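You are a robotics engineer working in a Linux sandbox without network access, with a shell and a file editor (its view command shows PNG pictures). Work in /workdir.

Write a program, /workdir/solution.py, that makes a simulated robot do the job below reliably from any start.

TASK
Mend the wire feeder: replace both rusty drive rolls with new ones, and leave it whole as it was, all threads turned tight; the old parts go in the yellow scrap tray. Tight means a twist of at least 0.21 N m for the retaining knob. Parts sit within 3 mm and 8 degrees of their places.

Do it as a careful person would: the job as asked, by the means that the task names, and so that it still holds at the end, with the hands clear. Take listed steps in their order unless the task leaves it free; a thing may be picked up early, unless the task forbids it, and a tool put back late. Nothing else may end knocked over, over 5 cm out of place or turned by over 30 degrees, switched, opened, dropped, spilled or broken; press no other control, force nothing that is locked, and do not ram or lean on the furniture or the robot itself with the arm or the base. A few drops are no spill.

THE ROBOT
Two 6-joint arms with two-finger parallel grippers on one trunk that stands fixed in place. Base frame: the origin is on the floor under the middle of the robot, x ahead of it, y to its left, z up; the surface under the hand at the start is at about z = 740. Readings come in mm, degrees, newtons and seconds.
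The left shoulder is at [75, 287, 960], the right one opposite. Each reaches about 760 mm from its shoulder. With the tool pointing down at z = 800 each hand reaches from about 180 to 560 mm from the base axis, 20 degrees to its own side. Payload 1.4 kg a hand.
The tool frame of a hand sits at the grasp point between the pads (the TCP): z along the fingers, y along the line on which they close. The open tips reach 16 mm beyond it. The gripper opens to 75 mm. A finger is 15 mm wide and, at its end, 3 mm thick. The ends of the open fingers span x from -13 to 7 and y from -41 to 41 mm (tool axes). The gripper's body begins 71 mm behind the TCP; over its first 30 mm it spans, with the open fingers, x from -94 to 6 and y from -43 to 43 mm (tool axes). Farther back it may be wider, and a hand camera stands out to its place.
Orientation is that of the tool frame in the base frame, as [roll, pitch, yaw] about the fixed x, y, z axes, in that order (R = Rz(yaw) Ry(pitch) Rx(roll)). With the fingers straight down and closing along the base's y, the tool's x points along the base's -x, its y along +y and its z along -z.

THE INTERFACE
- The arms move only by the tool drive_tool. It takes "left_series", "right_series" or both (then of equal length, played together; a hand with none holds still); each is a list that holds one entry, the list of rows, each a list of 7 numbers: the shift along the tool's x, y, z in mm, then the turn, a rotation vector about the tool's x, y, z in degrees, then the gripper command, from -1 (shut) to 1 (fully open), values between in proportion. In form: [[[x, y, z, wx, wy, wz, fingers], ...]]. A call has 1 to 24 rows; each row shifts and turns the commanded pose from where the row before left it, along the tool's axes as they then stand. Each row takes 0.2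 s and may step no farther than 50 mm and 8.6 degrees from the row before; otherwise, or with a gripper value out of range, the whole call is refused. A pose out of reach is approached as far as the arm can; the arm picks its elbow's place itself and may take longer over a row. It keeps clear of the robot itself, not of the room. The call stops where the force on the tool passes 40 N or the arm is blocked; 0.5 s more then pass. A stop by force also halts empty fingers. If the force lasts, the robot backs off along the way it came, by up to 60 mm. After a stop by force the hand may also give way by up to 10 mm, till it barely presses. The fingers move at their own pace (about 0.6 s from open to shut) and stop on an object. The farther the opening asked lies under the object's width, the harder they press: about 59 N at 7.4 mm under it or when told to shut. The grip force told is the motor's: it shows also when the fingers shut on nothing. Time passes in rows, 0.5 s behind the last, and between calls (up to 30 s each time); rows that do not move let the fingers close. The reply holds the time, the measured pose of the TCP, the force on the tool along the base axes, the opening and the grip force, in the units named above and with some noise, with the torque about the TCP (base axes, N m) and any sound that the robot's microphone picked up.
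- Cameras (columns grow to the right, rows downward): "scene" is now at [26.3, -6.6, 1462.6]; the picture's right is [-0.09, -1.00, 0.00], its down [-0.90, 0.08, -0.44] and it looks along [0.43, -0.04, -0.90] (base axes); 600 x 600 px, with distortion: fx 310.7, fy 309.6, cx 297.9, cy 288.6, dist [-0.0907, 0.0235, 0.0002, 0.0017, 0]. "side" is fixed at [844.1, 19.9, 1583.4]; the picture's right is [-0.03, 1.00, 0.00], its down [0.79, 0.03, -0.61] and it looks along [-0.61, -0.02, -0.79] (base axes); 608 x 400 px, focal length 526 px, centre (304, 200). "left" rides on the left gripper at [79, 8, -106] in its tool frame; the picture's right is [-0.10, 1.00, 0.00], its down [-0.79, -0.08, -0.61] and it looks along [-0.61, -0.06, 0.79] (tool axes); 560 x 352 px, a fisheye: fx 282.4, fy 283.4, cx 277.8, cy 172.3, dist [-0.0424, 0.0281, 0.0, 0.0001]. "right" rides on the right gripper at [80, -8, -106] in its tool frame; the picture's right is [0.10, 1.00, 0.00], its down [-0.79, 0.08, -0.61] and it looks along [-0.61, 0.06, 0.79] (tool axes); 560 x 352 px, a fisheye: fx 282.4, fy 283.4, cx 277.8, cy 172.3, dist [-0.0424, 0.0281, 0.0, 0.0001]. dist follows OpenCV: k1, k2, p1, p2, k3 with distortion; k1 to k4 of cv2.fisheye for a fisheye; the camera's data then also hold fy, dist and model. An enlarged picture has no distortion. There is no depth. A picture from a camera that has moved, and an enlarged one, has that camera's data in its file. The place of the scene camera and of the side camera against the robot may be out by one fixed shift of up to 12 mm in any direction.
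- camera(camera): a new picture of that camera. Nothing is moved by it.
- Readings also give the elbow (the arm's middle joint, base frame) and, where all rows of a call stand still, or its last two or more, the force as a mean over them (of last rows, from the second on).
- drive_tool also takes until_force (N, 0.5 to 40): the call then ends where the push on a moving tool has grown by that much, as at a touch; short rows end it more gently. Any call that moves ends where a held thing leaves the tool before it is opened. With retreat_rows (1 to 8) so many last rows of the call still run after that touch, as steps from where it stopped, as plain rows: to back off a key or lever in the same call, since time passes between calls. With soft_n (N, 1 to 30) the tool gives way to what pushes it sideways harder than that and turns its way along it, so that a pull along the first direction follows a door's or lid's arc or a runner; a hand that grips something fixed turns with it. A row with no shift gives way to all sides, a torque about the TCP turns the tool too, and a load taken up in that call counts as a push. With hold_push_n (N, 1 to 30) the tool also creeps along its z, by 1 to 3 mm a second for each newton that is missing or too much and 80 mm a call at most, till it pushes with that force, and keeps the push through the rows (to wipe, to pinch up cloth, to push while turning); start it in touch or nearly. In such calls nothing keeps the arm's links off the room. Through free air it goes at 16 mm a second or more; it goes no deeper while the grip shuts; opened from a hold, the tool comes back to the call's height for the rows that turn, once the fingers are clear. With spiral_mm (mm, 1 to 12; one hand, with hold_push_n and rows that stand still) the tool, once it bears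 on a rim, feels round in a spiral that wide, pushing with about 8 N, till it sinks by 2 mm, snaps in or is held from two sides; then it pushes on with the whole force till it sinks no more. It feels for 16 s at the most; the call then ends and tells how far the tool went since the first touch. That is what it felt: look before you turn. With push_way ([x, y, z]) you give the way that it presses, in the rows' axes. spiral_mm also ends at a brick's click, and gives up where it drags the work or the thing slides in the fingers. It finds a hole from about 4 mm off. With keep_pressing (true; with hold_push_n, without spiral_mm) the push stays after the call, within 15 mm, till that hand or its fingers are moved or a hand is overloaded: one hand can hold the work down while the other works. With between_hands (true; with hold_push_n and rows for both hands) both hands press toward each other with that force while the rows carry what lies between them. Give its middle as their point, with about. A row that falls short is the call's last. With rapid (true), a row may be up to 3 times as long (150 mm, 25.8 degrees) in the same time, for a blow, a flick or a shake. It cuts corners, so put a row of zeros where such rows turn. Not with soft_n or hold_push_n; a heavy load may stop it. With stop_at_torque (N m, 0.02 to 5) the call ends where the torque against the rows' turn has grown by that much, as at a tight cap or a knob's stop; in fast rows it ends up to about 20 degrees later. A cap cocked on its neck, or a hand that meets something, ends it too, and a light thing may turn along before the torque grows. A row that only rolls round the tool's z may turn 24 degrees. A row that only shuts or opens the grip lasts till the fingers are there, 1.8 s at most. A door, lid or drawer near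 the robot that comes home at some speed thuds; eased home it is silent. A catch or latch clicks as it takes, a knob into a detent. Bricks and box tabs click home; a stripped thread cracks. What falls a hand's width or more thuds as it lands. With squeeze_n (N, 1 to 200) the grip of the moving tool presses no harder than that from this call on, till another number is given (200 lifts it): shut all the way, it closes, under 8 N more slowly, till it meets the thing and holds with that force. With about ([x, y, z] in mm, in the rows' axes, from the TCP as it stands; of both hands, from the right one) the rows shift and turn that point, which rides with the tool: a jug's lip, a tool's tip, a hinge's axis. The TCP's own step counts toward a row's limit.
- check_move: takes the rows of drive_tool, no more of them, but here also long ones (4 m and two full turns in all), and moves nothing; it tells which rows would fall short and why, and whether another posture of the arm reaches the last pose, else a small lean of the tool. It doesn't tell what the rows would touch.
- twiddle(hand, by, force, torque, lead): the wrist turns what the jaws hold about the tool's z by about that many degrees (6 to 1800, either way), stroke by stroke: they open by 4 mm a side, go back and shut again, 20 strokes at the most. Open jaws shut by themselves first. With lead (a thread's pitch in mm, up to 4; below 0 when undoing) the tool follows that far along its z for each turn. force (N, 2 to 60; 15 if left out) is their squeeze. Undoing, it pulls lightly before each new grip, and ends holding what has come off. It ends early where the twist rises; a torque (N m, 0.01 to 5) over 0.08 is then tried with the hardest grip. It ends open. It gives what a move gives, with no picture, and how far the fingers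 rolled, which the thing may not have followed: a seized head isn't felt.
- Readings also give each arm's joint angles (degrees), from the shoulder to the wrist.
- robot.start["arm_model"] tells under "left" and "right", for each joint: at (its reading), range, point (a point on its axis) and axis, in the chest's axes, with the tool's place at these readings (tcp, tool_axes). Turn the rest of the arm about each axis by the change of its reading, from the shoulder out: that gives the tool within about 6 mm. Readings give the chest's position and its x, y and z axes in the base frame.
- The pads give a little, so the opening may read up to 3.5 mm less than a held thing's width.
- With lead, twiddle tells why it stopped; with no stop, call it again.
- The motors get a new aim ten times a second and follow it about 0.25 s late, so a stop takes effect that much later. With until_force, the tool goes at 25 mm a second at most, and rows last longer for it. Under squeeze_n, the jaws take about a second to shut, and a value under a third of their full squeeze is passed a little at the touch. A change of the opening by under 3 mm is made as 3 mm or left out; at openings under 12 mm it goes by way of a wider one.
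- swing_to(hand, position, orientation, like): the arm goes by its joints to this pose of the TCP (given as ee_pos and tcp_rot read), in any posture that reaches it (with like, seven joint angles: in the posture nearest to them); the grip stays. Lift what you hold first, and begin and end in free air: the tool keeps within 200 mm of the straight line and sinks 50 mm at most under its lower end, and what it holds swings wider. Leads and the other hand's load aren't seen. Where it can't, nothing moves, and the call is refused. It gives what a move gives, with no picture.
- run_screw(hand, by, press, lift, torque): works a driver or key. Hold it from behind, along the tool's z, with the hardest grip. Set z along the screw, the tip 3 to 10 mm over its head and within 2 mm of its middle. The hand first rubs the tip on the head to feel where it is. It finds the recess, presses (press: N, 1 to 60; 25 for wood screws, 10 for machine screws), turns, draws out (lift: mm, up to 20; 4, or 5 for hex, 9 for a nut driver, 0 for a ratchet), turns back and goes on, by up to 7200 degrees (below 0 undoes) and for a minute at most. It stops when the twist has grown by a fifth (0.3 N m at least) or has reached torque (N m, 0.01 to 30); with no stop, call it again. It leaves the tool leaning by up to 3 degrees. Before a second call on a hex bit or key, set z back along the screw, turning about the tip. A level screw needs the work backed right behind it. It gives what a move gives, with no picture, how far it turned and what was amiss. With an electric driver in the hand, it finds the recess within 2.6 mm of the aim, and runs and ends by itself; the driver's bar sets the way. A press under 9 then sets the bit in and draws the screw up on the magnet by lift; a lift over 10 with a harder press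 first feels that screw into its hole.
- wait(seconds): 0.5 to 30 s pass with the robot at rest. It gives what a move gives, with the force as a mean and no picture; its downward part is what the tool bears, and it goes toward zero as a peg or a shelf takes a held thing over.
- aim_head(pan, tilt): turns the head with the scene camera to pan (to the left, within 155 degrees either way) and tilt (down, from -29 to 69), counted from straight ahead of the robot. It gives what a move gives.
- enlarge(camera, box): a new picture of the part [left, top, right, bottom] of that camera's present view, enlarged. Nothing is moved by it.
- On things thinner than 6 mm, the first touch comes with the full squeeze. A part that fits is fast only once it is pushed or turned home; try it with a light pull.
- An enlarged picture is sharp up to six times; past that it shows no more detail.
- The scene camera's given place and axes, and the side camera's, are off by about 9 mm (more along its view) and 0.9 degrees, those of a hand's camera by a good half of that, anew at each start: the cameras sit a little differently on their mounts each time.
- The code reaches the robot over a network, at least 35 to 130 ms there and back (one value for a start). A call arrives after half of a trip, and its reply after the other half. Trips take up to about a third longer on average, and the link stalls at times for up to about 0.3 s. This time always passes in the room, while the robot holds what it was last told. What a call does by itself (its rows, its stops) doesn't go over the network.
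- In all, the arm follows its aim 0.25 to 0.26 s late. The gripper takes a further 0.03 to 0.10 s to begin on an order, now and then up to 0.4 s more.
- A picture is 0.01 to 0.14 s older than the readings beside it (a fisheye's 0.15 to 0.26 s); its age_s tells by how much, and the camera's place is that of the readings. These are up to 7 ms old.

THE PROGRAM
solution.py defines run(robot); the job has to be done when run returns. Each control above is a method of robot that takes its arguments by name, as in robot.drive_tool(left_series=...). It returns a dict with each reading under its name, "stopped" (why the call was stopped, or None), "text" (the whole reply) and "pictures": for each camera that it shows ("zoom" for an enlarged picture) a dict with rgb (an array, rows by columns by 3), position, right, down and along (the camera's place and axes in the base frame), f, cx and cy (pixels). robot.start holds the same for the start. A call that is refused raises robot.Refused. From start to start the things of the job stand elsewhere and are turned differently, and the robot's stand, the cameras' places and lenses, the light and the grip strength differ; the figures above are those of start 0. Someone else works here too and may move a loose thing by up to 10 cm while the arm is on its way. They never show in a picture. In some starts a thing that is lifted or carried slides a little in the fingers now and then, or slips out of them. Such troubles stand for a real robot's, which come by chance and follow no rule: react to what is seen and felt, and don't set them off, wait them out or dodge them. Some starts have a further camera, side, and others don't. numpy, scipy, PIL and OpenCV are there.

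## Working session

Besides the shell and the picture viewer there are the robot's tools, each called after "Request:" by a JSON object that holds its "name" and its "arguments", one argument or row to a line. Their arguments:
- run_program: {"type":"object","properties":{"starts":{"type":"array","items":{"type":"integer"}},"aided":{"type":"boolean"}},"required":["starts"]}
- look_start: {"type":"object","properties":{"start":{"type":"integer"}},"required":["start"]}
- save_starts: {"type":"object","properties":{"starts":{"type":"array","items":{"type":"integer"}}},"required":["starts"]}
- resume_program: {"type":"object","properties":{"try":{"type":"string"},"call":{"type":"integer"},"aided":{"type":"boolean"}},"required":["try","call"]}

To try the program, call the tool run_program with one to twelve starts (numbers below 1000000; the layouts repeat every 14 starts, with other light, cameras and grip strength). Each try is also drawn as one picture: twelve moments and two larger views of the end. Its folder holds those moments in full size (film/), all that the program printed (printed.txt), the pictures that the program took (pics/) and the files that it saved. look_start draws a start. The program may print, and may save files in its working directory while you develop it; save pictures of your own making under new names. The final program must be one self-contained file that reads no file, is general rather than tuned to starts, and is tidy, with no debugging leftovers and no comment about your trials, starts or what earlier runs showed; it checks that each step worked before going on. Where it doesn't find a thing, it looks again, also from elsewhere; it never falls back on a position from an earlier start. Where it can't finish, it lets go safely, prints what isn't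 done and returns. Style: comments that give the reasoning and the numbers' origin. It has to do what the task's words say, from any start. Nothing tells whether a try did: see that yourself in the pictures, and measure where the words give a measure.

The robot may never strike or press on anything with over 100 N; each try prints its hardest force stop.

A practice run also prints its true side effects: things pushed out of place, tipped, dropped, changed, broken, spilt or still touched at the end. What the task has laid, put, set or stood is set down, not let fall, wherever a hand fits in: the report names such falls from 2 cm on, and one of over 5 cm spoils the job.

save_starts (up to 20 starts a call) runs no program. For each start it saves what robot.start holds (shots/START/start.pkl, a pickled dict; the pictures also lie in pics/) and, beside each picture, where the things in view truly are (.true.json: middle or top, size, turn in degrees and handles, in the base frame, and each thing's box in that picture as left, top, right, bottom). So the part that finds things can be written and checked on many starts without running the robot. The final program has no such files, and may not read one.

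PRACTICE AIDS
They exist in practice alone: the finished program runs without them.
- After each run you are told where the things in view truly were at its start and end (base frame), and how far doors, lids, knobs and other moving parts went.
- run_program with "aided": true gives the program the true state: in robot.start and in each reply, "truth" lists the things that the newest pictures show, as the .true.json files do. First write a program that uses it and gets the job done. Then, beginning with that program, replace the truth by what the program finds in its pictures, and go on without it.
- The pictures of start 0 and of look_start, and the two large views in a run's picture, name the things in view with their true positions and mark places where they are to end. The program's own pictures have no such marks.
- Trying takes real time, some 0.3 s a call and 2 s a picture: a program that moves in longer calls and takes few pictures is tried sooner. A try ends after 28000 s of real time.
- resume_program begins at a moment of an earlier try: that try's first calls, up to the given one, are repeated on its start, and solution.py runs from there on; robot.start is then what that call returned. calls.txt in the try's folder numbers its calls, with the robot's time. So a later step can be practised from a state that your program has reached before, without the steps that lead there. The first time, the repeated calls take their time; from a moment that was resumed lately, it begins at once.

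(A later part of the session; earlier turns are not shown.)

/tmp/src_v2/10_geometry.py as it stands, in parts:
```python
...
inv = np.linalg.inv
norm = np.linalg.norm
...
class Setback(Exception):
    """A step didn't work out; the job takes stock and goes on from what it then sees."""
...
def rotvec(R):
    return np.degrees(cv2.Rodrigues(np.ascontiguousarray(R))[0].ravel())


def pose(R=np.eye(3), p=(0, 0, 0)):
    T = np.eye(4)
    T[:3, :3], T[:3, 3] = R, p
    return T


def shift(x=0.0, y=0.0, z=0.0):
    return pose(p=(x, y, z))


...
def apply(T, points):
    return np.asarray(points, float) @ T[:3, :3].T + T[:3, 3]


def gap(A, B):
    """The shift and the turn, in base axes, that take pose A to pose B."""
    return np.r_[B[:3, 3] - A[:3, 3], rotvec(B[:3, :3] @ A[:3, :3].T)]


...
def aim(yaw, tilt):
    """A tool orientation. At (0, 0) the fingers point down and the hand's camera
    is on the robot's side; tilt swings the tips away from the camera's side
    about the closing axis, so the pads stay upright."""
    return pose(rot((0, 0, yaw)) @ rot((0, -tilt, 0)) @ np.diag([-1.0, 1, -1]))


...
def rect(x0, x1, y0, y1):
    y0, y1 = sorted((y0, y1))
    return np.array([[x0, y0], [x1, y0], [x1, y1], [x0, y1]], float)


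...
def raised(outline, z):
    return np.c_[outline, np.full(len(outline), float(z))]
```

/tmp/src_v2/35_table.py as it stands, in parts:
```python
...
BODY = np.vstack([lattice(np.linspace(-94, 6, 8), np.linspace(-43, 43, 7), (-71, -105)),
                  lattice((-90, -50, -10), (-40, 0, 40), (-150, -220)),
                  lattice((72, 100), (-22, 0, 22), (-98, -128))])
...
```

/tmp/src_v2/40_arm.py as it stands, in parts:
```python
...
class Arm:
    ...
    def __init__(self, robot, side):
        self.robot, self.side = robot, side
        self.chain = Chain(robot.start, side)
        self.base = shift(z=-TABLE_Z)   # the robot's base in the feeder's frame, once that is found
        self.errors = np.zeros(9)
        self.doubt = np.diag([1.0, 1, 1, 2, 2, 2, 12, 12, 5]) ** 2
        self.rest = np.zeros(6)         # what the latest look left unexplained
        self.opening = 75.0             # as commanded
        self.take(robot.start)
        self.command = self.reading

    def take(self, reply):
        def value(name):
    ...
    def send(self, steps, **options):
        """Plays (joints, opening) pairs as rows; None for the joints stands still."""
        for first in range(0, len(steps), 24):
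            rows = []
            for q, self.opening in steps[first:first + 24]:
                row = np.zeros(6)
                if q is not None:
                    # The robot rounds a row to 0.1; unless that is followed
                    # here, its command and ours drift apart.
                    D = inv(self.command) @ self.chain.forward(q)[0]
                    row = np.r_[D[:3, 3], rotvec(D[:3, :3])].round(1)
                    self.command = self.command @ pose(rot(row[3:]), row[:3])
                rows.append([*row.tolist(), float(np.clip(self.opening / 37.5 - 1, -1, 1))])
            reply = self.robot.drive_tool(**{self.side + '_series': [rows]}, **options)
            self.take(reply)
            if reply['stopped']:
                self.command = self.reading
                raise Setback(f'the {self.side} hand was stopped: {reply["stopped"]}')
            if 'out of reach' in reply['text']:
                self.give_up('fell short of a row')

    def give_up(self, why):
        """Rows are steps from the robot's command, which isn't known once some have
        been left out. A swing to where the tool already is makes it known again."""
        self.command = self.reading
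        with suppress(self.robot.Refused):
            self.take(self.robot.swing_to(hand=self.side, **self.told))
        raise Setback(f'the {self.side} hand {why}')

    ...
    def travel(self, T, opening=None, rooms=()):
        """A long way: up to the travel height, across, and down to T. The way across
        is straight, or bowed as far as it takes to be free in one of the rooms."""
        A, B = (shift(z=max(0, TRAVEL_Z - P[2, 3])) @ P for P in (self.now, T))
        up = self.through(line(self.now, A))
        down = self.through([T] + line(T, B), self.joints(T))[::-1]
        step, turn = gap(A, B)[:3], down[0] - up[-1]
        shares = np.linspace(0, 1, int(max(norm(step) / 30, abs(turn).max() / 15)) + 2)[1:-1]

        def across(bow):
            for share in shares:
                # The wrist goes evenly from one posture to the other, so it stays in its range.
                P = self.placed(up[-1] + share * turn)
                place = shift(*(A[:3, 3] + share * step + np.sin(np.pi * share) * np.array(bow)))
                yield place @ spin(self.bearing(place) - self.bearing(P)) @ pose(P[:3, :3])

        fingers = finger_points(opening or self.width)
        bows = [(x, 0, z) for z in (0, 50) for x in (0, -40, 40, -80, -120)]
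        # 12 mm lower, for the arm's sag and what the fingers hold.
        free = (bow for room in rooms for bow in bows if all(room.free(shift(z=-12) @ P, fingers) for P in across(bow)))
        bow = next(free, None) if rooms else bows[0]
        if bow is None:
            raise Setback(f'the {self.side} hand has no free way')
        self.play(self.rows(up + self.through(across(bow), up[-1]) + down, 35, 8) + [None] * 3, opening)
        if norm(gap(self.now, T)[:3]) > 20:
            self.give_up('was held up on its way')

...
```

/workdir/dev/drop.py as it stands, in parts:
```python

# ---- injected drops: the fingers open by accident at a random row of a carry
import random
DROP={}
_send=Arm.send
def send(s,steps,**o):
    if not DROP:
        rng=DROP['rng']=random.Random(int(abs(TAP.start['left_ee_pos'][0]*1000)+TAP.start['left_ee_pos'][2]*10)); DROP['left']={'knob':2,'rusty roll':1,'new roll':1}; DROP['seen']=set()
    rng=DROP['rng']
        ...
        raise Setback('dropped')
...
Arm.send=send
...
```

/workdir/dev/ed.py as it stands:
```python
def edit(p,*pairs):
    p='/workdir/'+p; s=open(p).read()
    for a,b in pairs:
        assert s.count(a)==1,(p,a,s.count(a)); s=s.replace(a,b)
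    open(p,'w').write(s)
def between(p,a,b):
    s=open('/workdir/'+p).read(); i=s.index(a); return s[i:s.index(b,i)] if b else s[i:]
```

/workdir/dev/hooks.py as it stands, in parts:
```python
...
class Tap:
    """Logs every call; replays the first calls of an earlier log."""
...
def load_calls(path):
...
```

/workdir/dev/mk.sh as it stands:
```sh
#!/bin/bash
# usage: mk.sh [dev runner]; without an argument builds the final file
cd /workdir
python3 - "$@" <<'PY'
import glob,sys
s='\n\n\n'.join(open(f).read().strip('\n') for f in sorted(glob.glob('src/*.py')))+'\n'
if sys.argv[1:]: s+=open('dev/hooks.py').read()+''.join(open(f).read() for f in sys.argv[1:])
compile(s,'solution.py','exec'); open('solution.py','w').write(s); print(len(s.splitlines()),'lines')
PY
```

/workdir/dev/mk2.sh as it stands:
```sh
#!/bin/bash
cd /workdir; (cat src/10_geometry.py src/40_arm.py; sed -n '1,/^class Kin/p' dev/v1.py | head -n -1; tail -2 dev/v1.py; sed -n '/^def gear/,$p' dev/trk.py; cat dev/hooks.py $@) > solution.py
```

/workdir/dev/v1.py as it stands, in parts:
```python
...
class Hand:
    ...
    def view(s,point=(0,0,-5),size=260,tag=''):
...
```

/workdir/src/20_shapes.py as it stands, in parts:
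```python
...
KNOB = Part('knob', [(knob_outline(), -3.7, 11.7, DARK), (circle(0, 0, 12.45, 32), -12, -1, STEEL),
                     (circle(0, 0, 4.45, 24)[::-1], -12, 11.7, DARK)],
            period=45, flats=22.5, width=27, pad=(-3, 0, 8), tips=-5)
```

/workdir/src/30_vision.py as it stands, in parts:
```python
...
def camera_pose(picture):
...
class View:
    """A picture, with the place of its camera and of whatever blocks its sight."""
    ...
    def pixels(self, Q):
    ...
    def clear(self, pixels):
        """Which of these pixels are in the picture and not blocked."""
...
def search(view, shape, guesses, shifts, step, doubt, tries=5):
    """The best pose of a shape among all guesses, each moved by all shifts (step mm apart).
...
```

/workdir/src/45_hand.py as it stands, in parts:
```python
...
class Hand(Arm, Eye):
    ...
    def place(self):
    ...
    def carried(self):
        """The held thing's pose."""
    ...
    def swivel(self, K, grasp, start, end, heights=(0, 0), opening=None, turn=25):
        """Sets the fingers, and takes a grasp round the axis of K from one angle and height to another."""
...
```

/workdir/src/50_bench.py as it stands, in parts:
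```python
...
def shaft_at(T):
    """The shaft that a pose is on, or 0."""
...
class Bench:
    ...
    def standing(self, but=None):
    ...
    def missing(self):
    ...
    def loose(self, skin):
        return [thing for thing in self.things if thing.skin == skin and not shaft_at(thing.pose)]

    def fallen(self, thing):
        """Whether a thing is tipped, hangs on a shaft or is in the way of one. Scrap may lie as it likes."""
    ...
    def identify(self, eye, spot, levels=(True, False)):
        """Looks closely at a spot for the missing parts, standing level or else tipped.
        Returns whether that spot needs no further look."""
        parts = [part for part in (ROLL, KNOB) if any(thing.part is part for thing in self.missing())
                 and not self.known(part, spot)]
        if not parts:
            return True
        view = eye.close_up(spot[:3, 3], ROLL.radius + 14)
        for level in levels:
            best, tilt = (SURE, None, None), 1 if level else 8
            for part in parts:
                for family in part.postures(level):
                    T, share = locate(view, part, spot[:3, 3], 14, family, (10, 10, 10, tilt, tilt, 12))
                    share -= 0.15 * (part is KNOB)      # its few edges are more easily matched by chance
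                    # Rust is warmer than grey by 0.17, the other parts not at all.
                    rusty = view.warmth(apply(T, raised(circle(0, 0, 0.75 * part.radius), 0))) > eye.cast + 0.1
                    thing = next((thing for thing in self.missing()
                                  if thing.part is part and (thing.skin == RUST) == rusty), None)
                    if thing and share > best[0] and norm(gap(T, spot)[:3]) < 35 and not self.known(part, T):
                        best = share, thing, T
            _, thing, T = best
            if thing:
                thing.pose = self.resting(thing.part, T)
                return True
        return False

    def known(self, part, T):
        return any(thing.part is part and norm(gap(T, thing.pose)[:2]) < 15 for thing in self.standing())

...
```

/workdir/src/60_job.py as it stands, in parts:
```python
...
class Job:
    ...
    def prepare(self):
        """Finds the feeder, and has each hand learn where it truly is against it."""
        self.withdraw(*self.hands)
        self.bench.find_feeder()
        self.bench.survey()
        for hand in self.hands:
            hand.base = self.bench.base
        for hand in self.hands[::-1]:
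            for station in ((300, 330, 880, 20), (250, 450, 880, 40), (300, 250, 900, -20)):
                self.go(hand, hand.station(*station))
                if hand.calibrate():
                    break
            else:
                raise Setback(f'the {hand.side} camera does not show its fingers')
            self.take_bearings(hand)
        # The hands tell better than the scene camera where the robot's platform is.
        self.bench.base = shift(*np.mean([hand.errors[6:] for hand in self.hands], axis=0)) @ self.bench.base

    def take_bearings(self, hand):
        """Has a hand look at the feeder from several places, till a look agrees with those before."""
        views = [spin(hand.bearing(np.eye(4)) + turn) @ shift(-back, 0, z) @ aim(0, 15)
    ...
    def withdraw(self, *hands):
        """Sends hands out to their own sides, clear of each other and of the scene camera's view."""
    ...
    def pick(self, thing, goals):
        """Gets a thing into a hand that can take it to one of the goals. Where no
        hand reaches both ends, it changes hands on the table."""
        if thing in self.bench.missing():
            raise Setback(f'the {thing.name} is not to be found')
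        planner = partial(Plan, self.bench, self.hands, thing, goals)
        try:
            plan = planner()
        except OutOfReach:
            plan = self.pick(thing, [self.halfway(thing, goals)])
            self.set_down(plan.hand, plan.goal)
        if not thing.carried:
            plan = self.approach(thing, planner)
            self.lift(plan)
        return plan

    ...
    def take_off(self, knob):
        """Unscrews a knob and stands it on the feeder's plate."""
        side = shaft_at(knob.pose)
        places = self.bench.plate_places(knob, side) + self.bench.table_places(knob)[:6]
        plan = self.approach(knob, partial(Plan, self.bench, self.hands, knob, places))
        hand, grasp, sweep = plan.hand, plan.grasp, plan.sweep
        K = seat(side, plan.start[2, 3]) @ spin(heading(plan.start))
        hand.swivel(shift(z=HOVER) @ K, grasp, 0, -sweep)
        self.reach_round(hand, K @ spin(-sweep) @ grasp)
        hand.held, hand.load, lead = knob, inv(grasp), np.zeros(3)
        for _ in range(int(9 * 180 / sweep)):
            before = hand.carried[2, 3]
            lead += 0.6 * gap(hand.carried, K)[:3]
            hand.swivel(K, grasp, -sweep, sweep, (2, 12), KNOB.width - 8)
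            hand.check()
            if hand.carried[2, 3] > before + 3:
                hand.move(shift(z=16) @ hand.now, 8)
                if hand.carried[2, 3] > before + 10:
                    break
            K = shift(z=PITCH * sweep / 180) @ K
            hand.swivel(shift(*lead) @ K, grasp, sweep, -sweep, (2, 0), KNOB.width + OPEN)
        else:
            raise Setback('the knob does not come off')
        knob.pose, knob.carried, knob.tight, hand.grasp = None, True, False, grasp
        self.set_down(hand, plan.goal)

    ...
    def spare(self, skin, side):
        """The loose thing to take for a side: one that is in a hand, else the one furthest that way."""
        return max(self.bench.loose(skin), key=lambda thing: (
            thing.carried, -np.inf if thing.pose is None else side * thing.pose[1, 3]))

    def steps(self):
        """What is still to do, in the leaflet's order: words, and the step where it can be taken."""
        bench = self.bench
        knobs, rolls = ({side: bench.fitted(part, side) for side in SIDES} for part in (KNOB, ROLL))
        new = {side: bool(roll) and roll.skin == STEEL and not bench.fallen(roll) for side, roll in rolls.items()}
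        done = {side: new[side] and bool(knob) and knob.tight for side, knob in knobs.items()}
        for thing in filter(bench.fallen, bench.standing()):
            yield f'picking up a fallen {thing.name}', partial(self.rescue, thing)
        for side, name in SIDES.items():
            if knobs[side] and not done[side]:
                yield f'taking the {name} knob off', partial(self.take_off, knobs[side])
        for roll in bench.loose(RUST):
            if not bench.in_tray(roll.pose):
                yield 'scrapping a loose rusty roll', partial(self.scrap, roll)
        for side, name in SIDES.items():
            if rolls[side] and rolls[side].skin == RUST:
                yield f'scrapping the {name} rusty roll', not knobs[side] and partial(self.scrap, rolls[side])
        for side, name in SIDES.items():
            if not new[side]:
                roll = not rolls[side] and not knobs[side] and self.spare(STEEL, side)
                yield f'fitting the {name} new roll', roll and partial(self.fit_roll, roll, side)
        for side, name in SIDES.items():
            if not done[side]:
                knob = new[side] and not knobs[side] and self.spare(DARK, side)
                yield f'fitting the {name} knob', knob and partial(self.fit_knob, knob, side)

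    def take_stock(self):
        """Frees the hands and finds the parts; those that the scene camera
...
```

```bash
cd /workdir/dev && python3 - <<'EOF'
from ed import *
edit('src/40_arm.py',('''                self.command = self.reading
                raise Setback(f'the {self.side} hand was stopped: {reply["stopped"]}')
''','''                self.give_up(reply['stopped'])
'''),
("self.give_up('fell short of a row')","self.give_up('a row was out of reach')"),
("self.give_up('was held up on its way')","self.give_up('it was held up on its way')"),
("raise Setback(f'the {self.side} hand {why}')","raise Setback(f'the {self.side} hand did not get through ({why})')"))
edit('src/50_bench.py',
('''        return any(thing.part is part and norm(gap(T, thing.pose)[:2]) < 15 for thing in self.standing())''',
'''        """Whether such a part is already known to take up that place."""
        return any(thing.part is part and norm(gap(T, thing.pose)[:2]) < 1.7 * part.radius for thing in self.standing())'''),
('''        return [thing for thing in self.things if thing.skin == skin and not shaft_at(thing.pose)]''',
'''        """The things of a kind that are in a hand, or stand ready to be taken."""
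        return [thing for thing in self.things if thing.skin == skin and (
            thing.carried or thing.pose is not None and not shaft_at(thing.pose) and not self.fallen(thing))]'''))
edit('src/60_job.py',
('''        if thing in self.bench.missing():
            raise Setback(f'the {thing.name} is not to be found')
''',''),
('''        for _ in range(int(9 * 180 / sweep)):
            before = hand.carried[2, 3]
            lead += 0.6 * gap(hand.carried, K)[:3]
            hand.swivel(K, grasp, -sweep, sweep, (2, 12), KNOB.width - 8)
''','''        for stroke in range(int(9 * 180 / sweep)):
            before = hand.carried[2, 3]
            lead += 0.6 * gap(hand.carried, K)[:3]
            # Aiming up to 12 mm too high pulls with about 6 N. A knob that is met at the
            # very end of its thread jams there, unless it is pulled from the start.
            hand.swivel(K, grasp, -sweep, sweep, (2 if stroke else 12, 12), KNOB.width - 8)
'''),
('''        return max(self.bench.loose(skin), key=lambda thing: (
            thing.carried, -np.inf if thing.pose is None else side * thing.pose[1, 3]))
''','''        return max(self.bench.loose(skin), default=None,
                   key=lambda thing: np.inf if thing.carried else side * thing.pose[1, 3])
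'''),
('''        for thing in filter(bench.fallen, bench.standing()):''','''        for thing in bench.missing():
            yield f'finding a {thing.name}', None
        for thing in filter(bench.fallen, bench.standing()):'''),
('''        self.bench.base = shift(*np.mean([hand.errors[6:] for hand in self.hands], axis=0)) @ self.bench.base
''','''        self.bench.base = shift(*np.mean([hand.errors[6:] for hand in self.hands], axis=0)) @ self.bench.base
        if self.bench.missing():
            self.take_stock()
'''))
EOF
cd ../runs/025_start76; grep -m3 -e 'survey' log.txt | cut -c1-100; ls; cd ../025_start74; grep -e '=====' -e SETBACK -e DROP log.txt | uniq -f2 | cut -c1-120 | head -20; grep -m12 'identify [lr]' log.txt | cut -c1-250
```

```text
[9 10s]  survey tray [ -46. -260.    0.] h75.0 l0.0 rusty roll [ 0. 34. 77.] h0.0 l0.0; knob [ 0. 34
[68 131s]  survey tray [ -46. -260.    0.] h75.0 l0.0 rusty roll [ 0. 34. 77.] h0.0 l0.0; knob [210.
[72 131s]  survey tray [ -46. -260.    0.] h75.0 l0.0 rusty roll [ 0. 34. 77.] h0.0 l0.0; knob [209.
calls.pkl
calls.txt
film
film.png
log.txt
pics
printed.txt
searches.pkl
solution.py
state_0.pkl
state_127.pkl
state_138.pkl
state_148.pkl
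state_168.pkl
state_181.pkl
state_191.pkl
state_219.pkl
state_242.pkl
state_248.pkl
state_252.pkl
state_256.pkl
state_260.pkl
state_264.pkl
state_272.pkl
state_283.pkl
state_29.pkl
state_366.pkl
state_371.pkl
state_60.pkl
state_68.pkl
state_72.pkl
state_76.pkl
state_80.pkl
state_84.pkl
state_88.pkl
===== [0] finding the feeder
===== [29] taking the left knob off
DROP knob row 7 of 20
!!!!! SETBACK Setback('dropped') ['<lambda>', 'take_off', 'set_down', 'bring', 'go', 'travel', 'travel', 'send']
===== [65] taking stock
===== [98] picking up a fallen knob
!!!!! SETBACK OutOfReach('no hand can get at the knob') ['<lambda>', 'rescue', 'rescue', 'approach', '__init__']
===== [98] taking stock
===== [131] picking up a fallen knob
!!!!! SETBACK OutOfReach('no hand can get at the knob') ['<lambda>', 'rescue', 'rescue', 'approach', '__init__']
===== [131] taking stock
===== [162] picking up a fallen knob
!!!!! SETBACK OutOfReach('no hand can get at the knob') ['<lambda>', 'rescue', 'rescue', 'approach', '__init__']
===== [162] taking stock
===== [195] picking up a fallen knob
!!!!! SETBACK OutOfReach('no hand can get at the knob') ['<lambda>', 'rescue', 'rescue', 'approach', '__init__']
===== [195] taking stock
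===== [229] picking up a fallen knob
!!!!! SETBACK OutOfReach('no hand can get at the knob') ['<lambda>', 'rescue', 'rescue', 'approach', '__init__']
===== [229] taking stock
[84 152s]  identify left spot [ 6. 32. 70.] False rusty roll [ 0. 34. 77.] h0.0 l0.0 s26 s22 s32 s25 s39 s38 s36 s25 s23
[87 165s]  identify left spot [ 4. 50. 70.] False rusty roll [ 0. 34. 77.] h0.0 l0.0 s26 s25 s27 s27 s31 s34 s32 s21 s26
[90 179s]  identify left spot [-12.  36.  70.] False rusty roll [ 0. 34. 77.] h0.0 l0.0 s30 s26 s23 s26 s29 s35 s30 s34 s20
[93 194s]  identify left spot [ 8. 14. 70.] False rusty roll [ 0. 34. 77.] h0.0 l0.0 s21 s23 s27 s24 s32 s34 s31 s26 s24
[96 210s]  identify left spot [ 20. 174.  10.] False new roll [ 29.4 164.8   6. ] h4.2 l0.0 s29 s24 s36 s37 s41 s30 s41 s28 s34
[97 210s]  identify left spot [ 40. 282.  10.] False new roll [ 53.7 280.4   6. ] h10.8 l0.0 s34 s25 s37 s42 s44 s39 s45 s33 s35
[98 210s]  identify left spot [   4. -206.   10.] True knob [   5.9 -186.3   17.5] h-57.3 l29.5 s20 s22 s89 s54 s30 s45 s0 s36 s79
[98 210s]  identify left spot [  26. -240.   10.] True 
[98 210s]  identify left spot [ -74. -348.   10.] True 
[98 210s]  identify left spot [ -66. -158.   10.] True 
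[114 264s]  identify left spot [ 6. 32. 70.] False rusty roll [ 0. 34. 77.] h0.0 l0.0 s26 s21 s23 s24 s34 s30 s35 s28 s23
[117 278s]  identify left spot [22. 42. 70.] False rusty roll [ 0. 34. 77.] h0.0 l0.0 s22 s22 s25 s20 s32 s19 s26 s20 s19
```

```bash
cd /workdir/dev && python3 - <<'EOF'
from ed import *
edit('src/50_bench.py',
('''                    share -= 0.15 * (part is KNOB)      # its few edges are more easily matched by chance
''','''                    # Few edges are more easily matched by chance: a knob's, or those of a half hidden part.
                    share -= 0.15 * (part is KNOB)
                    if not level:
                        share *= view.clear(view.pixels(apply(inv(view.place) @ T, part.hull))).mean()
'''))
EOF
cd .. && echo "
P_DROP=.45
_send2=Arm.send
def send(s,steps,**o):
    r=_send2(s,steps,**o)
    if not DROP.get('set'): DROP['set']=1; DROP['left']={'knob':0,'rusty roll':0,'new roll':3}
    return r
Arm.send=send
" > dev/dropnew.py && dev/mk.sh dev/hooks2.py dev/main.py dev/drop.py dev/dropnew.py
```

```text
1959 lines
```

Request:
{"name": "run_program", "arguments": {
  "starts": [78,79,80,81,82,83],
  "aided": true
}}

```text
start 78: the program ran to its end; ended at 736 s after 454 calls; force stops 0; side effects: none; picture: runs/026_start78/film.png
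truly, at the start (base frame, mm): drive roll middle [414.0, 156.0, 746.0], turned -131.0 degrees; drive roll middle [228.0, 92.0, 746.0], turned -58.0 degrees; retaining knob middle [345.0, 34.0, 835.0], turned -90.0 degrees; retaining knob middle [345.0, -34.0, 835.0], turned -90.0 degrees; rusty drive roll middle [345.0, 34.0, 817.0], turned -90.0 degrees; rusty drive roll middle [345.0, -34.0, 817.0], turned -90.0 degrees; feeder scrap top [327.0, -331.0, 744.0], turned -86.0 degrees; yellow scrap tray middle [327.0, -331.0, 755.0], turned -86.0 degrees; wire feeder leaflet middle [612.0, 74.0, 873.0], turned -83.0 degrees
truly, at the end (base frame, mm): drive roll middle [345.0, 34.0, 817.0], turned -90.0 degrees; drive roll middle [345.0, -34.0, 817.0], turned -90.0 degrees; retaining knob middle [345.0, 34.0, 835.0], turned -94.0 degrees; retaining knob middle [345.0, -34.0, 835.0], turned -141.0 degrees; rusty drive roll middle [334.0, -361.0, 750.0], turned -174.0 degrees; rusty drive roll middle [328.0, -303.0, 750.0], turned -114.0 degrees; feeder scrap top [327.0, -332.0, 744.0], turned -86.0 degrees; yellow scrap tray middle [327.0, -332.0, 755.0], turned -86.0 degrees
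Setback in fitting the left new roll: dropped.
Setback in fitting the left new roll: dropped.
Setback in fitting the left new roll: dropped.
Both rolls are replaced and both knobs are tight.

start 79: the program ran to its end; ended at 613 s after 393 calls; force stops 0; side effects: none; picture: runs/026_start79/film.png
truly, at the start (base frame, mm): drive roll middle [387.0, 270.0, 746.0], turned 171.0 degrees; drive roll middle [251.0, 384.0, 746.0], turned 38.0 degrees; retaining knob middle [345.0, 134.0, 835.0], turned -90.0 degrees; retaining knob middle [345.0, 66.0, 835.0], turned -90.0 degrees; rusty drive roll middle [345.0, 134.0, 817.0], turned -90.0 degrees; rusty drive roll middle [345.0, 66.0, 817.0], turned -90.0 degrees; feeder scrap top [246.0, -158.0, 744.0], turned -83.0 degrees; yellow scrap tray middle [246.0, -158.0, 755.0], turned -83.0 degrees; wire feeder leaflet middle [582.0, 7.0, 873.0], turned -105.0 degrees
truly, at the end (base frame, mm): drive roll middle [345.0, 66.0, 817.0], turned 90.0 degrees; drive roll middle [249.0, 380.0, 746.0], turned 38.0 degrees; retaining knob middle [311.0, 172.0, 810.0], turned 180.0 degrees; retaining knob middle [345.0, 66.0, 835.0], turned -117.0 degrees; rusty drive roll middle [246.0, -125.0, 750.0], turned -114.0 degrees; rusty drive roll middle [253.0, -191.0, 750.0], turned -54.0 degrees; feeder scrap top [246.0, -158.0, 744.0], turned -83.0 degrees; yellow scrap tray middle [246.0, -158.0, 755.0], turned -83.0 degrees
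Setback in fitting the left new roll: dropped.
Setback in fitting the left new roll: the left hand did not get through (a row was out of reach).
Setback in fitting the left new roll: the left hand did not get through (a row was out of reach).
Setback in fitting the left new roll: the left hand did not get through (a row was out of reach).
Setback in fitting the left new roll: the left hand did not get through (a row was out of reach).
Setback in fitting the right new roll: the new roll is not where it was.
Setback in fitting the right new roll: dropped.
Setback in fitting the right new roll: dropped.
Not done: fitting the left new roll; fitting the left knob.

start 80: the program ran to its end; ended at 699 s after 460 calls; force stops 0; side effects: none; picture: runs/026_start80/film.png
truly, at the start (base frame, mm): drive roll middle [450.0, 338.0, 746.0], turned -140.0 degrees; drive roll middle [279.0, 345.0, 746.0], turned -131.0 degrees; retaining knob middle [395.0, 134.0, 835.0], turned -90.0 degrees; retaining knob middle [395.0, 66.0, 835.0], turned -90.0 degrees; rusty drive roll middle [395.0, 134.0, 817.0], turned -90.0 degrees; rusty drive roll middle [395.0, 66.0, 817.0], turned -90.0 degrees; feeder scrap top [338.0, -197.0, 744.0], turned -78.0 degrees; yellow scrap tray middle [338.0, -197.0, 755.0], turned -78.0 degrees; wire feeder leaflet middle [691.0, 195.0, 873.0], turned -94.0 degrees
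truly, at the end (base frame, mm): drive roll middle [395.0, 66.0, 817.0], turned -150.0 degrees; drive roll middle [395.0, 134.0, 817.0], turned 150.0 degrees; retaining knob middle [395.0, 134.0, 835.0], turned -89.0 degrees; retaining knob middle [395.0, 66.0, 835.0], turned -109.0 degrees; rusty drive roll middle [352.0, -222.0, 750.0], turned 132.0 degrees; rusty drive roll middle [336.0, -166.0, 750.0], turned -108.0 degrees; feeder scrap top [338.0, -197.0, 744.0], turned -78.0 degrees; yellow scrap tray middle [338.0, -197.0, 755.0], turned -78.0 degrees
   [125] STOP stopped in row 6 (right hand): the held thing left the tool; the commanded pose is now the measured one
Setback in scrapping the left rusty roll: the right hand did not get through (stopped in row 6 (right hand): the held thing left the tool; the commanded pose is now the measured one).
Setback in fitting the left new roll: dropped.
Both rolls are replaced and both knobs are tight.

start 81: the program ran to its end; ended at 721 s after 453 calls; force stops 0; side effects: none; picture: runs/026_start81/film.png
truly, at the start (base frame, mm): drive roll middle [427.0, 115.0, 746.0], turned -130.0 degrees; drive roll middle [337.0, 167.0, 746.0], turned 124.0 degrees; retaining knob middle [445.0, -66.0, 835.0], turned -90.0 degrees; retaining knob middle [445.0, -134.0, 835.0], turned -90.0 degrees; rusty drive roll middle [445.0, -66.0, 817.0], turned -90.0 degrees; rusty drive roll middle [445.0, -134.0, 817.0], turned -90.0 degrees; feeder scrap top [426.0, -428.0, 744.0], turned -106.0 degrees; yellow scrap tray middle [426.0, -428.0, 755.0], turned -106.0 degrees
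truly, at the end (base frame, mm): drive roll middle [445.0, -134.0, 817.0], turned -150.0 degrees; drive roll middle [445.0, -66.0, 817.0], turned 90.0 degrees; retaining knob middle [445.0, -66.0, 835.0], turned -93.0 degrees; retaining knob middle [445.0, -134.0, 835.0], turned -92.0 degrees; rusty drive roll middle [439.0, -402.0, 750.0], turned -78.0 degrees; rusty drive roll middle [420.0, -459.0, 750.0], turned -138.0 degrees; feeder scrap top [426.0, -428.0, 744.0], turned -106.0 degrees; yellow scrap tray middle [426.0, -428.0, 755.0], turned -106.0 degrees
Setback in fitting the left new roll: dropped.
Setback in fitting the left new roll: dropped.
Setback in fitting the right new roll: dropped.
   [246] STOP stopped in row 8 (right hand): the held thing left the tool; the commanded pose is now the measured one
Setback in fitting the right new roll: the right hand did not get through (stopped in row 8 (right hand): the held thing left the tool; the commanded pose is now the measured one).
Both rolls are replaced and both knobs are tight.

start 82: the program ran to its end; ended at 740 s after 443 calls; force stops 0; side effects: none; picture: runs/026_start82/film.png
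truly, at the start (base frame, mm): drive roll middle [363.0, 211.0, 746.0], turned 42.0 degrees; drive roll middle [492.0, 155.0, 746.0], turned -58.0 degrees; retaining knob middle [445.0, 34.0, 835.0], turned -90.0 degrees; retaining knob middle [445.0, -34.0, 835.0], turned -90.0 degrees; rusty drive roll middle [445.0, 34.0, 817.0], turned -90.0 degrees; rusty drive roll middle [445.0, -34.0, 817.0], turned -90.0 degrees; feeder scrap top [424.0, -306.0, 744.0], turned -65.0 degrees; yellow scrap tray middle [424.0, -306.0, 755.0], turned -65.0 degrees
truly, at the end (base frame, mm): drive roll middle [445.0, 34.0, 817.0], turned 90.0 degrees; drive roll middle [445.0, -34.0, 817.0], turned -150.0 degrees; retaining knob middle [445.0, 34.0, 835.0], turned 177.0 degrees; retaining knob middle [445.0, -34.0, 835.0], turned -94.0 degrees; rusty drive roll middle [440.0, -332.0, 750.0], turned -96.0 degrees; rusty drive roll middle [415.0, -281.0, 750.0], turned -96.0 degrees; feeder scrap top [424.0, -306.0, 744.0], turned -65.0 degrees; yellow scrap tray middle [424.0, -306.0, 755.0], turned -65.0 degrees
Setback in fitting the left new roll: dropped.
Setback in fitting the left new roll: dropped.
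Setback in fitting the left new roll: dropped.
Setback in fitting the left knob: the knob is not where it was.
Both rolls are replaced and both knobs are tight.

start 83: the program ran to its end; ended at 680 s after 422 calls; force stops 0; side effects: none; picture: runs/026_start83/film.png
truly, at the start (base frame, mm): drive roll middle [474.0, 139.0, 746.0], turned -17.0 degrees; drive roll middle [320.0, 47.0, 746.0], turned -105.0 degrees; retaining knob middle [445.0, -66.0, 835.0], turned -90.0 degrees; retaining knob middle [445.0, -134.0, 835.0], turned -90.0 degrees; rusty drive roll middle [445.0, -66.0, 817.0], turned -90.0 degrees; rusty drive roll middle [445.0, -134.0, 817.0], turned -90.0 degrees; feeder scrap top [434.0, -425.0, 744.0], turned -58.0 degrees; yellow scrap tray middle [434.0, -425.0, 755.0], turned -58.0 degrees
truly, at the end (base frame, mm): drive roll middle [445.0, -66.0, 817.0], turned -30.0 degrees; drive roll middle [445.0, -134.0, 817.0], turned -150.0 degrees; retaining knob middle [445.0, -66.0, 835.0], turned -93.0 degrees; retaining knob middle [445.0, -134.0, 835.0], turned -94.0 degrees; rusty drive roll middle [456.0, -449.0, 750.0], turned -87.0 degrees; rusty drive roll middle [422.0, -397.0, 750.0], turned -147.0 degrees; feeder scrap top [434.0, -425.0, 744.0], turned -58.0 degrees; yellow scrap tray middle [434.0, -425.0, 755.0], turned -58.0 degrees
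Setback in fitting the left new roll: dropped.
Setback in fitting the left new roll: dropped.
Setback in fitting the right new roll: dropped.
Both rolls are replaced and both knobs are tight.
```

```bash
cd /workdir/runs/026_start79 && awk '/===== .*fitting the left new roll/{c++} c==2' log.txt | grep -v TRUTH | head -12 | cut -c1-260; cd ../../dev; python3 - <<'EOF'
from lib2 import *
for run in ['026_start79','020_start48']:
  C=load_calls(run); k=0
  for n,(name,kw,r) in enumerate(C):
    if 'out of reach' in r.get('text',''):
        print(run,n,[l for l in r['text'].split('\n') if 'reach' in l]); side='left' if 'left_series' in kw else 'right'
        p=[x for x in C[:n] if side+'_ee_pos' in x[2]][-1][2]
        for x in (p,r): print('  ',x[side+'_ee_pos'],x[side+'_tcp_rot'],x[side+'_joint angles'])
        k+=1
        if k==2: print(np.array(kw[side+'_series'][0])[:,:6]); break
print(C[0][2]['arm_model']['left']['range'])
EOF
```

```text
===== [171] fitting the left new roll
[171 310s]  __init__ new roll left m4 sweep90 from [-100.   281.7   17.8] yaw-37 t10 to [-2.4 36.4 88.8] yaw-45 t10
[171 310s]  __init__ new roll left m4 sweep90 from [-100.   281.7   17.8] yaw-37 t10 to [-2.4 36.4 88.8] yaw-45 t10
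[172 318s] l travel [-102.   281.    53.1] yaw-37 t10 miss[ 2.  1. -0.  0. -0.  0.] w52.9
[173 318s] l find roll near [-97. 280.   6.] -> [-99.1 280.2   5. ] h-52.1 l0.8 s87
[174 319s] l move miss[ 2.9  0.1 -0.3] [-104.6  282.    37.2] yaw-37 t9 lag[-1.  -1.3 -3.3  0.1  0.4 -0.1] F[-0.7 -0.1  0.7] Tz0.01 w52.9
[176 320s] l settle True [-0.2 -0.1 -2.  -0.   0.2 -0.1] (2 calls)
!!!!! SETBACK Setback('the left hand did not get through (a row was out of reach)') ['<lambda>', 'fit_roll', 'pick', 'lift', 'reach_round', 'move', 'send', 'send', 'send', 'give_up']
===== [178] taking stock
[179 328s] l travel [-136.3  452.3  218.6] yaw50 t0 miss[-0.  1.  1.  0. -0.  0.] w52.9
[180 328s]  find_tray [ -96. -260.    0.] h-84.0 l0.0
[181 328s]  identify scene spot [-100. -228.   10.] True rusty roll [-101.3 -223.    10. ] h-24.0 l0.0 s59
026_start79 177 ["left hand out of reach, approached as far as the arm can: row 3 (row 3: the arm would meet the robot's body; short by 8.0 mm and 1.0 degrees)"]
   [243.4, 381.3, 778.9] [-178.3, 8.1, 147.6] [-20.2, 7.8, 0.0, 147.7, 21.0, 82.5, -52.5]
   [243.2, 380.0, 763.2] [-178.3, 8.1, 147.7] [-19.9, 11.5, 0.0, 149.0, 15.9, 82.5, -52.1]
026_start79 189 ["left hand out of reach, approached as far as the arm can: row 3 (row 3: the arm would meet the robot's body; short by 6.0 mm and 0.0 degrees)"]
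   [242.4, 381.2, 777.0] [-178.0, 7.8, 147.9] [-20.2, 8.3, 0.0, 147.7, 20.7, 82.6, -52.2]
   [242.4, 381.0, 760.7] [-178.1, 7.8, 147.7] [-20.2, 12.4, 0.0, 148.9, 15.5, 82.6, -52.4]
[[ 2.3 -1.5  7.9  0.4  0.2  0. ]
 [ 2.4 -1.7  7.7  0.4  0.2  0. ]
 [ 2.6 -2.   7.6  0.4  0.1  0. ]
 [ 0.   0.   0.   0.   0.   0. ]]
020_start48 275 ["left hand out of reach, approached as far as the arm can: row 1 (row 1: the arm can't take that pose from this posture; short by 0.0 mm and 3.0 degrees)"]
   [444.0, 139.0, 848.9] [178.2, 10.9, 71.4] [24.4, 34.7, 0.0, 88.2, 54.2, 79.3, -83.7]
   [444.6, 139.6, 848.7] [178.2, 10.9, 71.6] [24.3, 34.7, 0.0, 88.2, 54.1, 79.4, -83.6]
020_start48 277 ['left hand out of reach, approached as far as the arm can: row 4 (row 4: joint 6 at its end (1 is at the shoulder); short by 4.0 mm and 5.0 degrees)']
   [445.0, 138.9, 848.5] [178.0, 10.7, 67.2] [24.4, 34.7, 0.0, 88.2, 54.7, 79.3, -88.0]
   [447.2, 137.7, 848.8] [177.2, 9.5, 44.2] [24.4, 34.5, 0.0, 88.7, 57.6, 80.1, -111.3]
[[ 3.1  5.8 -1.   0.1  0.9  7.9]
 [ 3.   5.3 -1.   0.3  0.9  8. ]
 [ 2.9  4.9 -0.9  0.4  0.9  7.9]
 [ 2.7  4.4 -0.8  0.5  0.8  8. ]
 [ 2.4  4.  -0.8  0.6  0.7  7.9]
 [ 2.2  3.7 -0.7  0.7  0.6  7.9]
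 [ 1.8  3.3 -0.6  0.7  0.6  8. ]
 [ 1.4  3.1 -0.4  0.9  0.4  7.9]
 [ 1.   2.8 -0.4  0.8  0.3  8. ]
 [ 0.5  2.7 -0.3  1.   0.2  7.9]
 [ 0.1  2.5 -0.2  0.9  0.1  7.9]
 [-0.4  2.5 -0.   0.9 -0.1  8. ]
 [-0.9  2.6  0.   1.  -0.2  7.9]
 [-1.3  2.6  0.2  0.9 -0.3  7.9]
 [-1.8  2.8  0.2  0.8 -0.4  8. ]
 [-2.2  3.   0.4  0.8 -0.5  7.9]
 [-2.7  3.3  0.4  0.7 -0.6  7.9]
 [-3.   3.6  0.5  0.6 -0.7  8. ]
 [-3.3  4.   0.6  0.5 -0.8  7.9]
 [-3.5  4.4  0.6  0.4 -0.9  7.9]
 [-3.8  4.8  0.6  0.3 -0.9  8. ]
 [-3.9  5.2  0.7  0.1 -0.9  7.9]
 [ 0.   0.   0.   0.   0.   0. ]]
[[-148.0, 173.0], [-88.0, 118.0], [0.0, 0.0], [2.0, 175.0], [-88.0, 88.0], [2.0, 178.0], [-118.0, 118.0]]
```

```bash
cd /workdir/dev && python3 - <<'EOF'
from lib2 import *
C=load_calls('026_start79'); s=C[0][2]; print(s['pictures'].keys())
import pickle
for k in (9,0,2):
    s=pickle.load(open(f'/workdir/shots/{k}/start.pkl','rb'))
    if 'side' in s['pictures']: break
p=s['pictures']['side']; v=View(p,camera_pose(p)); im=cv2.resize(v.rgb[...,::-1],None,fx=2.4,fy=2.4,interpolation=cv2.INTER_CUBIC)
for z,col in ((920,(0,255,0)),(740,(255,0,255))):
    u=(v.pixels(apply(inv(v.place),raised(rect(-200,152,-410,410),z)))+.5)*2.4
    cv2.polylines(im,[u.astype(np.int32)],True,col,1)
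cv2.imwrite('/workdir/pics/v.png',im[:560])
EOF
```

```text
dict_keys(['scene', 'right', 'left', 'side'])
```

View /workdir/pics/v.png

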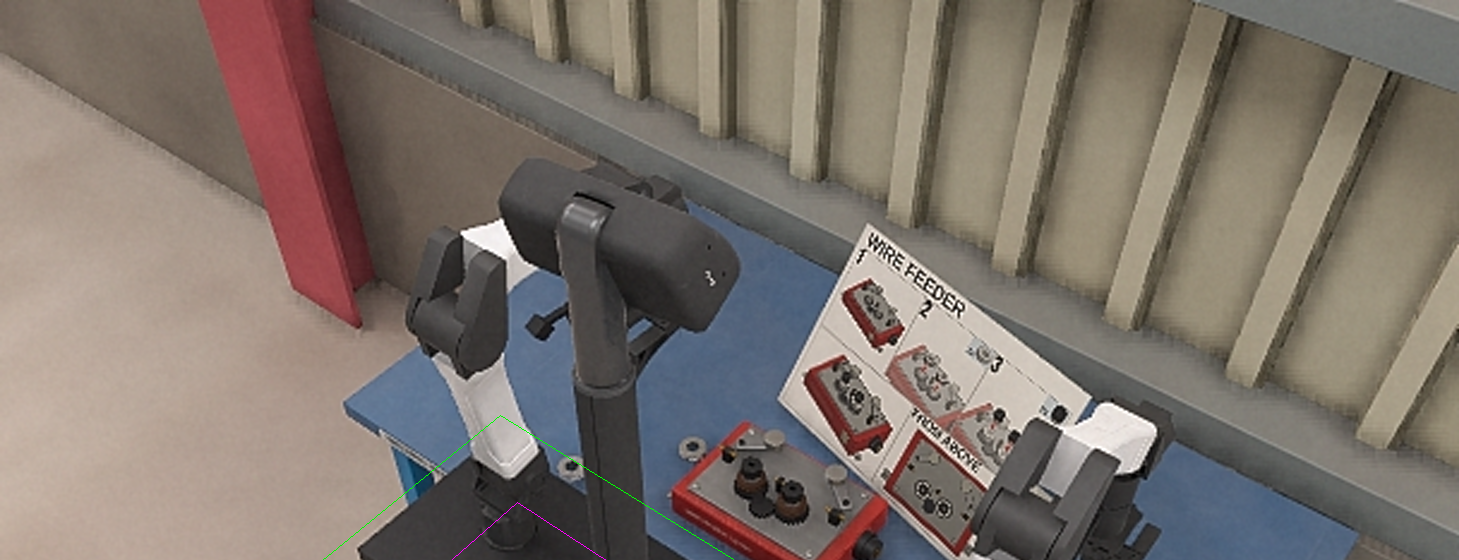

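```bash
cd /workdir/dev && python3 - <<'EOF'
from lib2 import *
s=pickle.load(open(f'/workdir/shots/0/start.pkl','rb'))
p=s['pictures']['side']; v=View(p,camera_pose(p)); im=cv2.resize(v.rgb[...,::-1],None,fx=2.2,fy=2.2,interpolation=cv2.INTER_CUBIC)
for z,col in ((920,(0,255,0)),):
    u=(v.pixels(apply(inv(v.place),raised(rect(-200,152,-410,410),z)))+.5)*2.2
    cv2.polylines(im,[u.astype(np.int32)],True,col,1)
cv2.imwrite('/workdir/pics/v.png',im[:520])
EOF
```

```text
(no output)
```

View /workdir/pics/v.png

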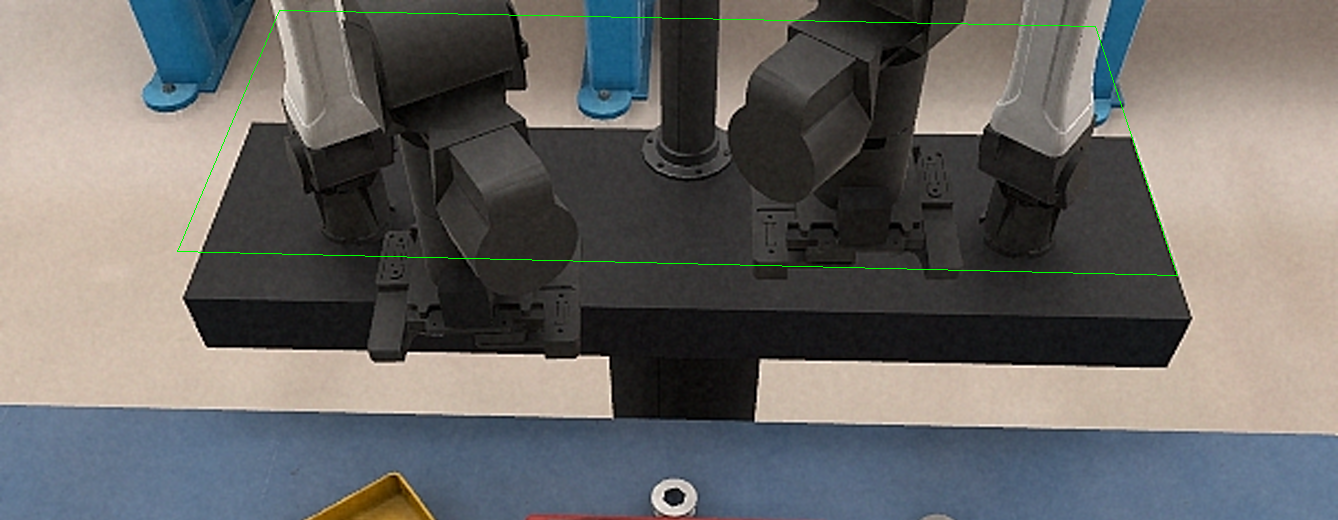

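```bash
cd /workdir && cat > dev/probe.py <<'EOF'

import re
def run(robot):
    global TAP
    TAP=Tap(robot); job=Job(TAP)
    job.withdraw(*job.hands)
    hand=job.hands[0]
    for y,yaw,tilt,z in [(y,yaw,t,z) for y in (60,287,381,450) for yaw,t,z in ((0,0,758),(0,10,758),(0,25,758),(-37,10,758),(-75,10,758),(37,10,758),(0,10,800),(0,10,830))]:
        Ts=[shift(340,450,950)@aim(0,0),shift(340,y,900)@aim(yaw,tilt)]+[shift(x,y,z)@aim(yaw,tilt) for x in range(340,150,-10)]
        rows=[]; C=hand.command
        for T in Ts:
            D=inv(C)@T; rows.append([*np.r_[D[:3,3],rotvec(D[:3,:3])].round(2).tolist(),0.3]); C=T
        r=robot.check_move(left_series=[rows]); m=re.search(r'row (\d+): ([^;]*); short by ([\d.]+)',r['text'])
        if m:
            k=int(m.group(1))-1; T=Ts[k]; B=apply(T,BODY[-12:]); 
            print(y,yaw,tilt,z,'| x',T[0,3]+float(m.group(3)),m.group(2)[-12:],'cam',(B[B[:,0].argmin()]+[float(m.group(3)),0,0]).round())
        else: print(y,yaw,tilt,z,r['text'][-150:])
EOF
dev/mk.sh dev/probe.py
```

```text
1830 lines
```

Request:
{"name": "run_program", "arguments": {
  "starts": [79],
  "aided": true
}}

```text
start 79: the program ran to its end; ended at 11 s after 34 calls; force stops 0; side effects: none; picture: runs/027_start79/film.png
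truly, at the start (base frame, mm): drive roll middle [387.0, 270.0, 746.0], turned 171.0 degrees; drive roll middle [251.0, 384.0, 746.0], turned 38.0 degrees; retaining knob middle [345.0, 134.0, 835.0], turned -90.0 degrees; retaining knob middle [345.0, 66.0, 835.0], turned -90.0 degrees; rusty drive roll middle [345.0, 134.0, 817.0], turned -90.0 degrees; rusty drive roll middle [345.0, 66.0, 817.0], turned -90.0 degrees; feeder scrap top [246.0, -158.0, 744.0], turned -83.0 degrees; yellow scrap tray middle [246.0, -158.0, 755.0], turned -83.0 degrees; wire feeder leaflet middle [582.0, 7.0, 873.0], turned -105.0 degrees
truly, at the end (base frame, mm): drive roll middle [387.0, 270.0, 746.0], turned 171.0 degrees; drive roll middle [251.0, 384.0, 746.0], turned 38.0 degrees; retaining knob middle [345.0, 134.0, 835.0], turned -90.0 degrees; retaining knob middle [345.0, 66.0, 835.0], turned -90.0 degrees; rusty drive roll middle [345.0, 134.0, 817.0], turned -90.0 degrees; rusty drive roll middle [345.0, 66.0, 817.0], turned -90.0 degrees; feeder scrap top [246.0, -158.0, 744.0], turned -83.0 degrees; yellow scrap tray middle [246.0, -158.0, 755.0], turned -83.0 degrees
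60 0 0 758 | x 172.0 robot's body cam [ 72.  38. 856.]
60 0 10 758 | x 283.0 robot's body cam [162.  38. 867.]
60 0 25 758 | x 309.0 robot's body cam [164.  38. 832.]
60 -37 10 758 | x 258.0 robot's body cam [148. 115. 867.]
60 -75 10 758 | x 230.0 robot's body cam [178. 171. 867.]
60 37 10 758 | x 266.0 robot's body cam [156.   5. 867.]
60 0 10 800 | x 182.0 robot's body cam [ 61.  38. 909.]
60 0 10 830 | x 176.0 robot's body cam [ 55.  38. 939.]
287 0 0 758 | x 205.0 robot's body cam [105. 265. 856.]
287 0 10 758 | x 281.0 robot's body cam [160. 265. 867.]
287 0 25 758 | x 308.0 robot's body cam [163. 265. 832.]
287 -37 10 758 | x 258.0 robot's body cam [148. 342. 867.]
287 -75 10 758 | x 230.0 robot's body cam [178. 398. 867.]
287 37 10 758 | x 266.0 robot's body cam [156. 232. 867.]
287 0 10 800 | x 219.0 robot's body cam [ 98. 265. 909.]
287 0 10 830 | x 244.0 robot's body cam [123. 265. 939.]
381 0 0 758 | x 192.0 robot's body cam [ 92. 359. 856.]
381 0 10 758 | x 281.0 robot's body cam [160. 359. 867.]
381 0 25 758 | x 309.0 robot's body cam [164. 359. 832.]
381 -37 10 758 | x 216.0 robot's body cam [106. 436. 867.]
381 -75 10 758 | x 230.0 robot's body cam [178. 492. 867.]
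381 37 10 758 | x 266.0 robot's body cam [156. 326. 867.]
381 0 10 800 | x 185.0 robot's body cam [ 64. 359. 909.]
381 0 10 830 | x 175.0 robot's body cam [ 54. 359. 939.]
450 0 0 758 | x 172.0 robot's body cam [ 72. 428. 856.]
450 0 10 758 | x 184.0 robot's body cam [ 63. 428. 867.]
450 0 25 758 | x 205.0 robot's body cam [ 60. 428. 832.]
450 -37 10 758 | x 216.0 robot's body cam [106. 505. 867.]
450 -75 10 758 | x 225.0 robot's body cam [173. 561. 867.]
450 37 10 758 | x 266.0 robot's body cam [156. 395. 867.]
450 0 10 800 | x 181.0 robot's body cam [ 60. 428. 909.]
450 0 10 830 | x 175.0 robot's body cam [ 54. 428. 939.]
```

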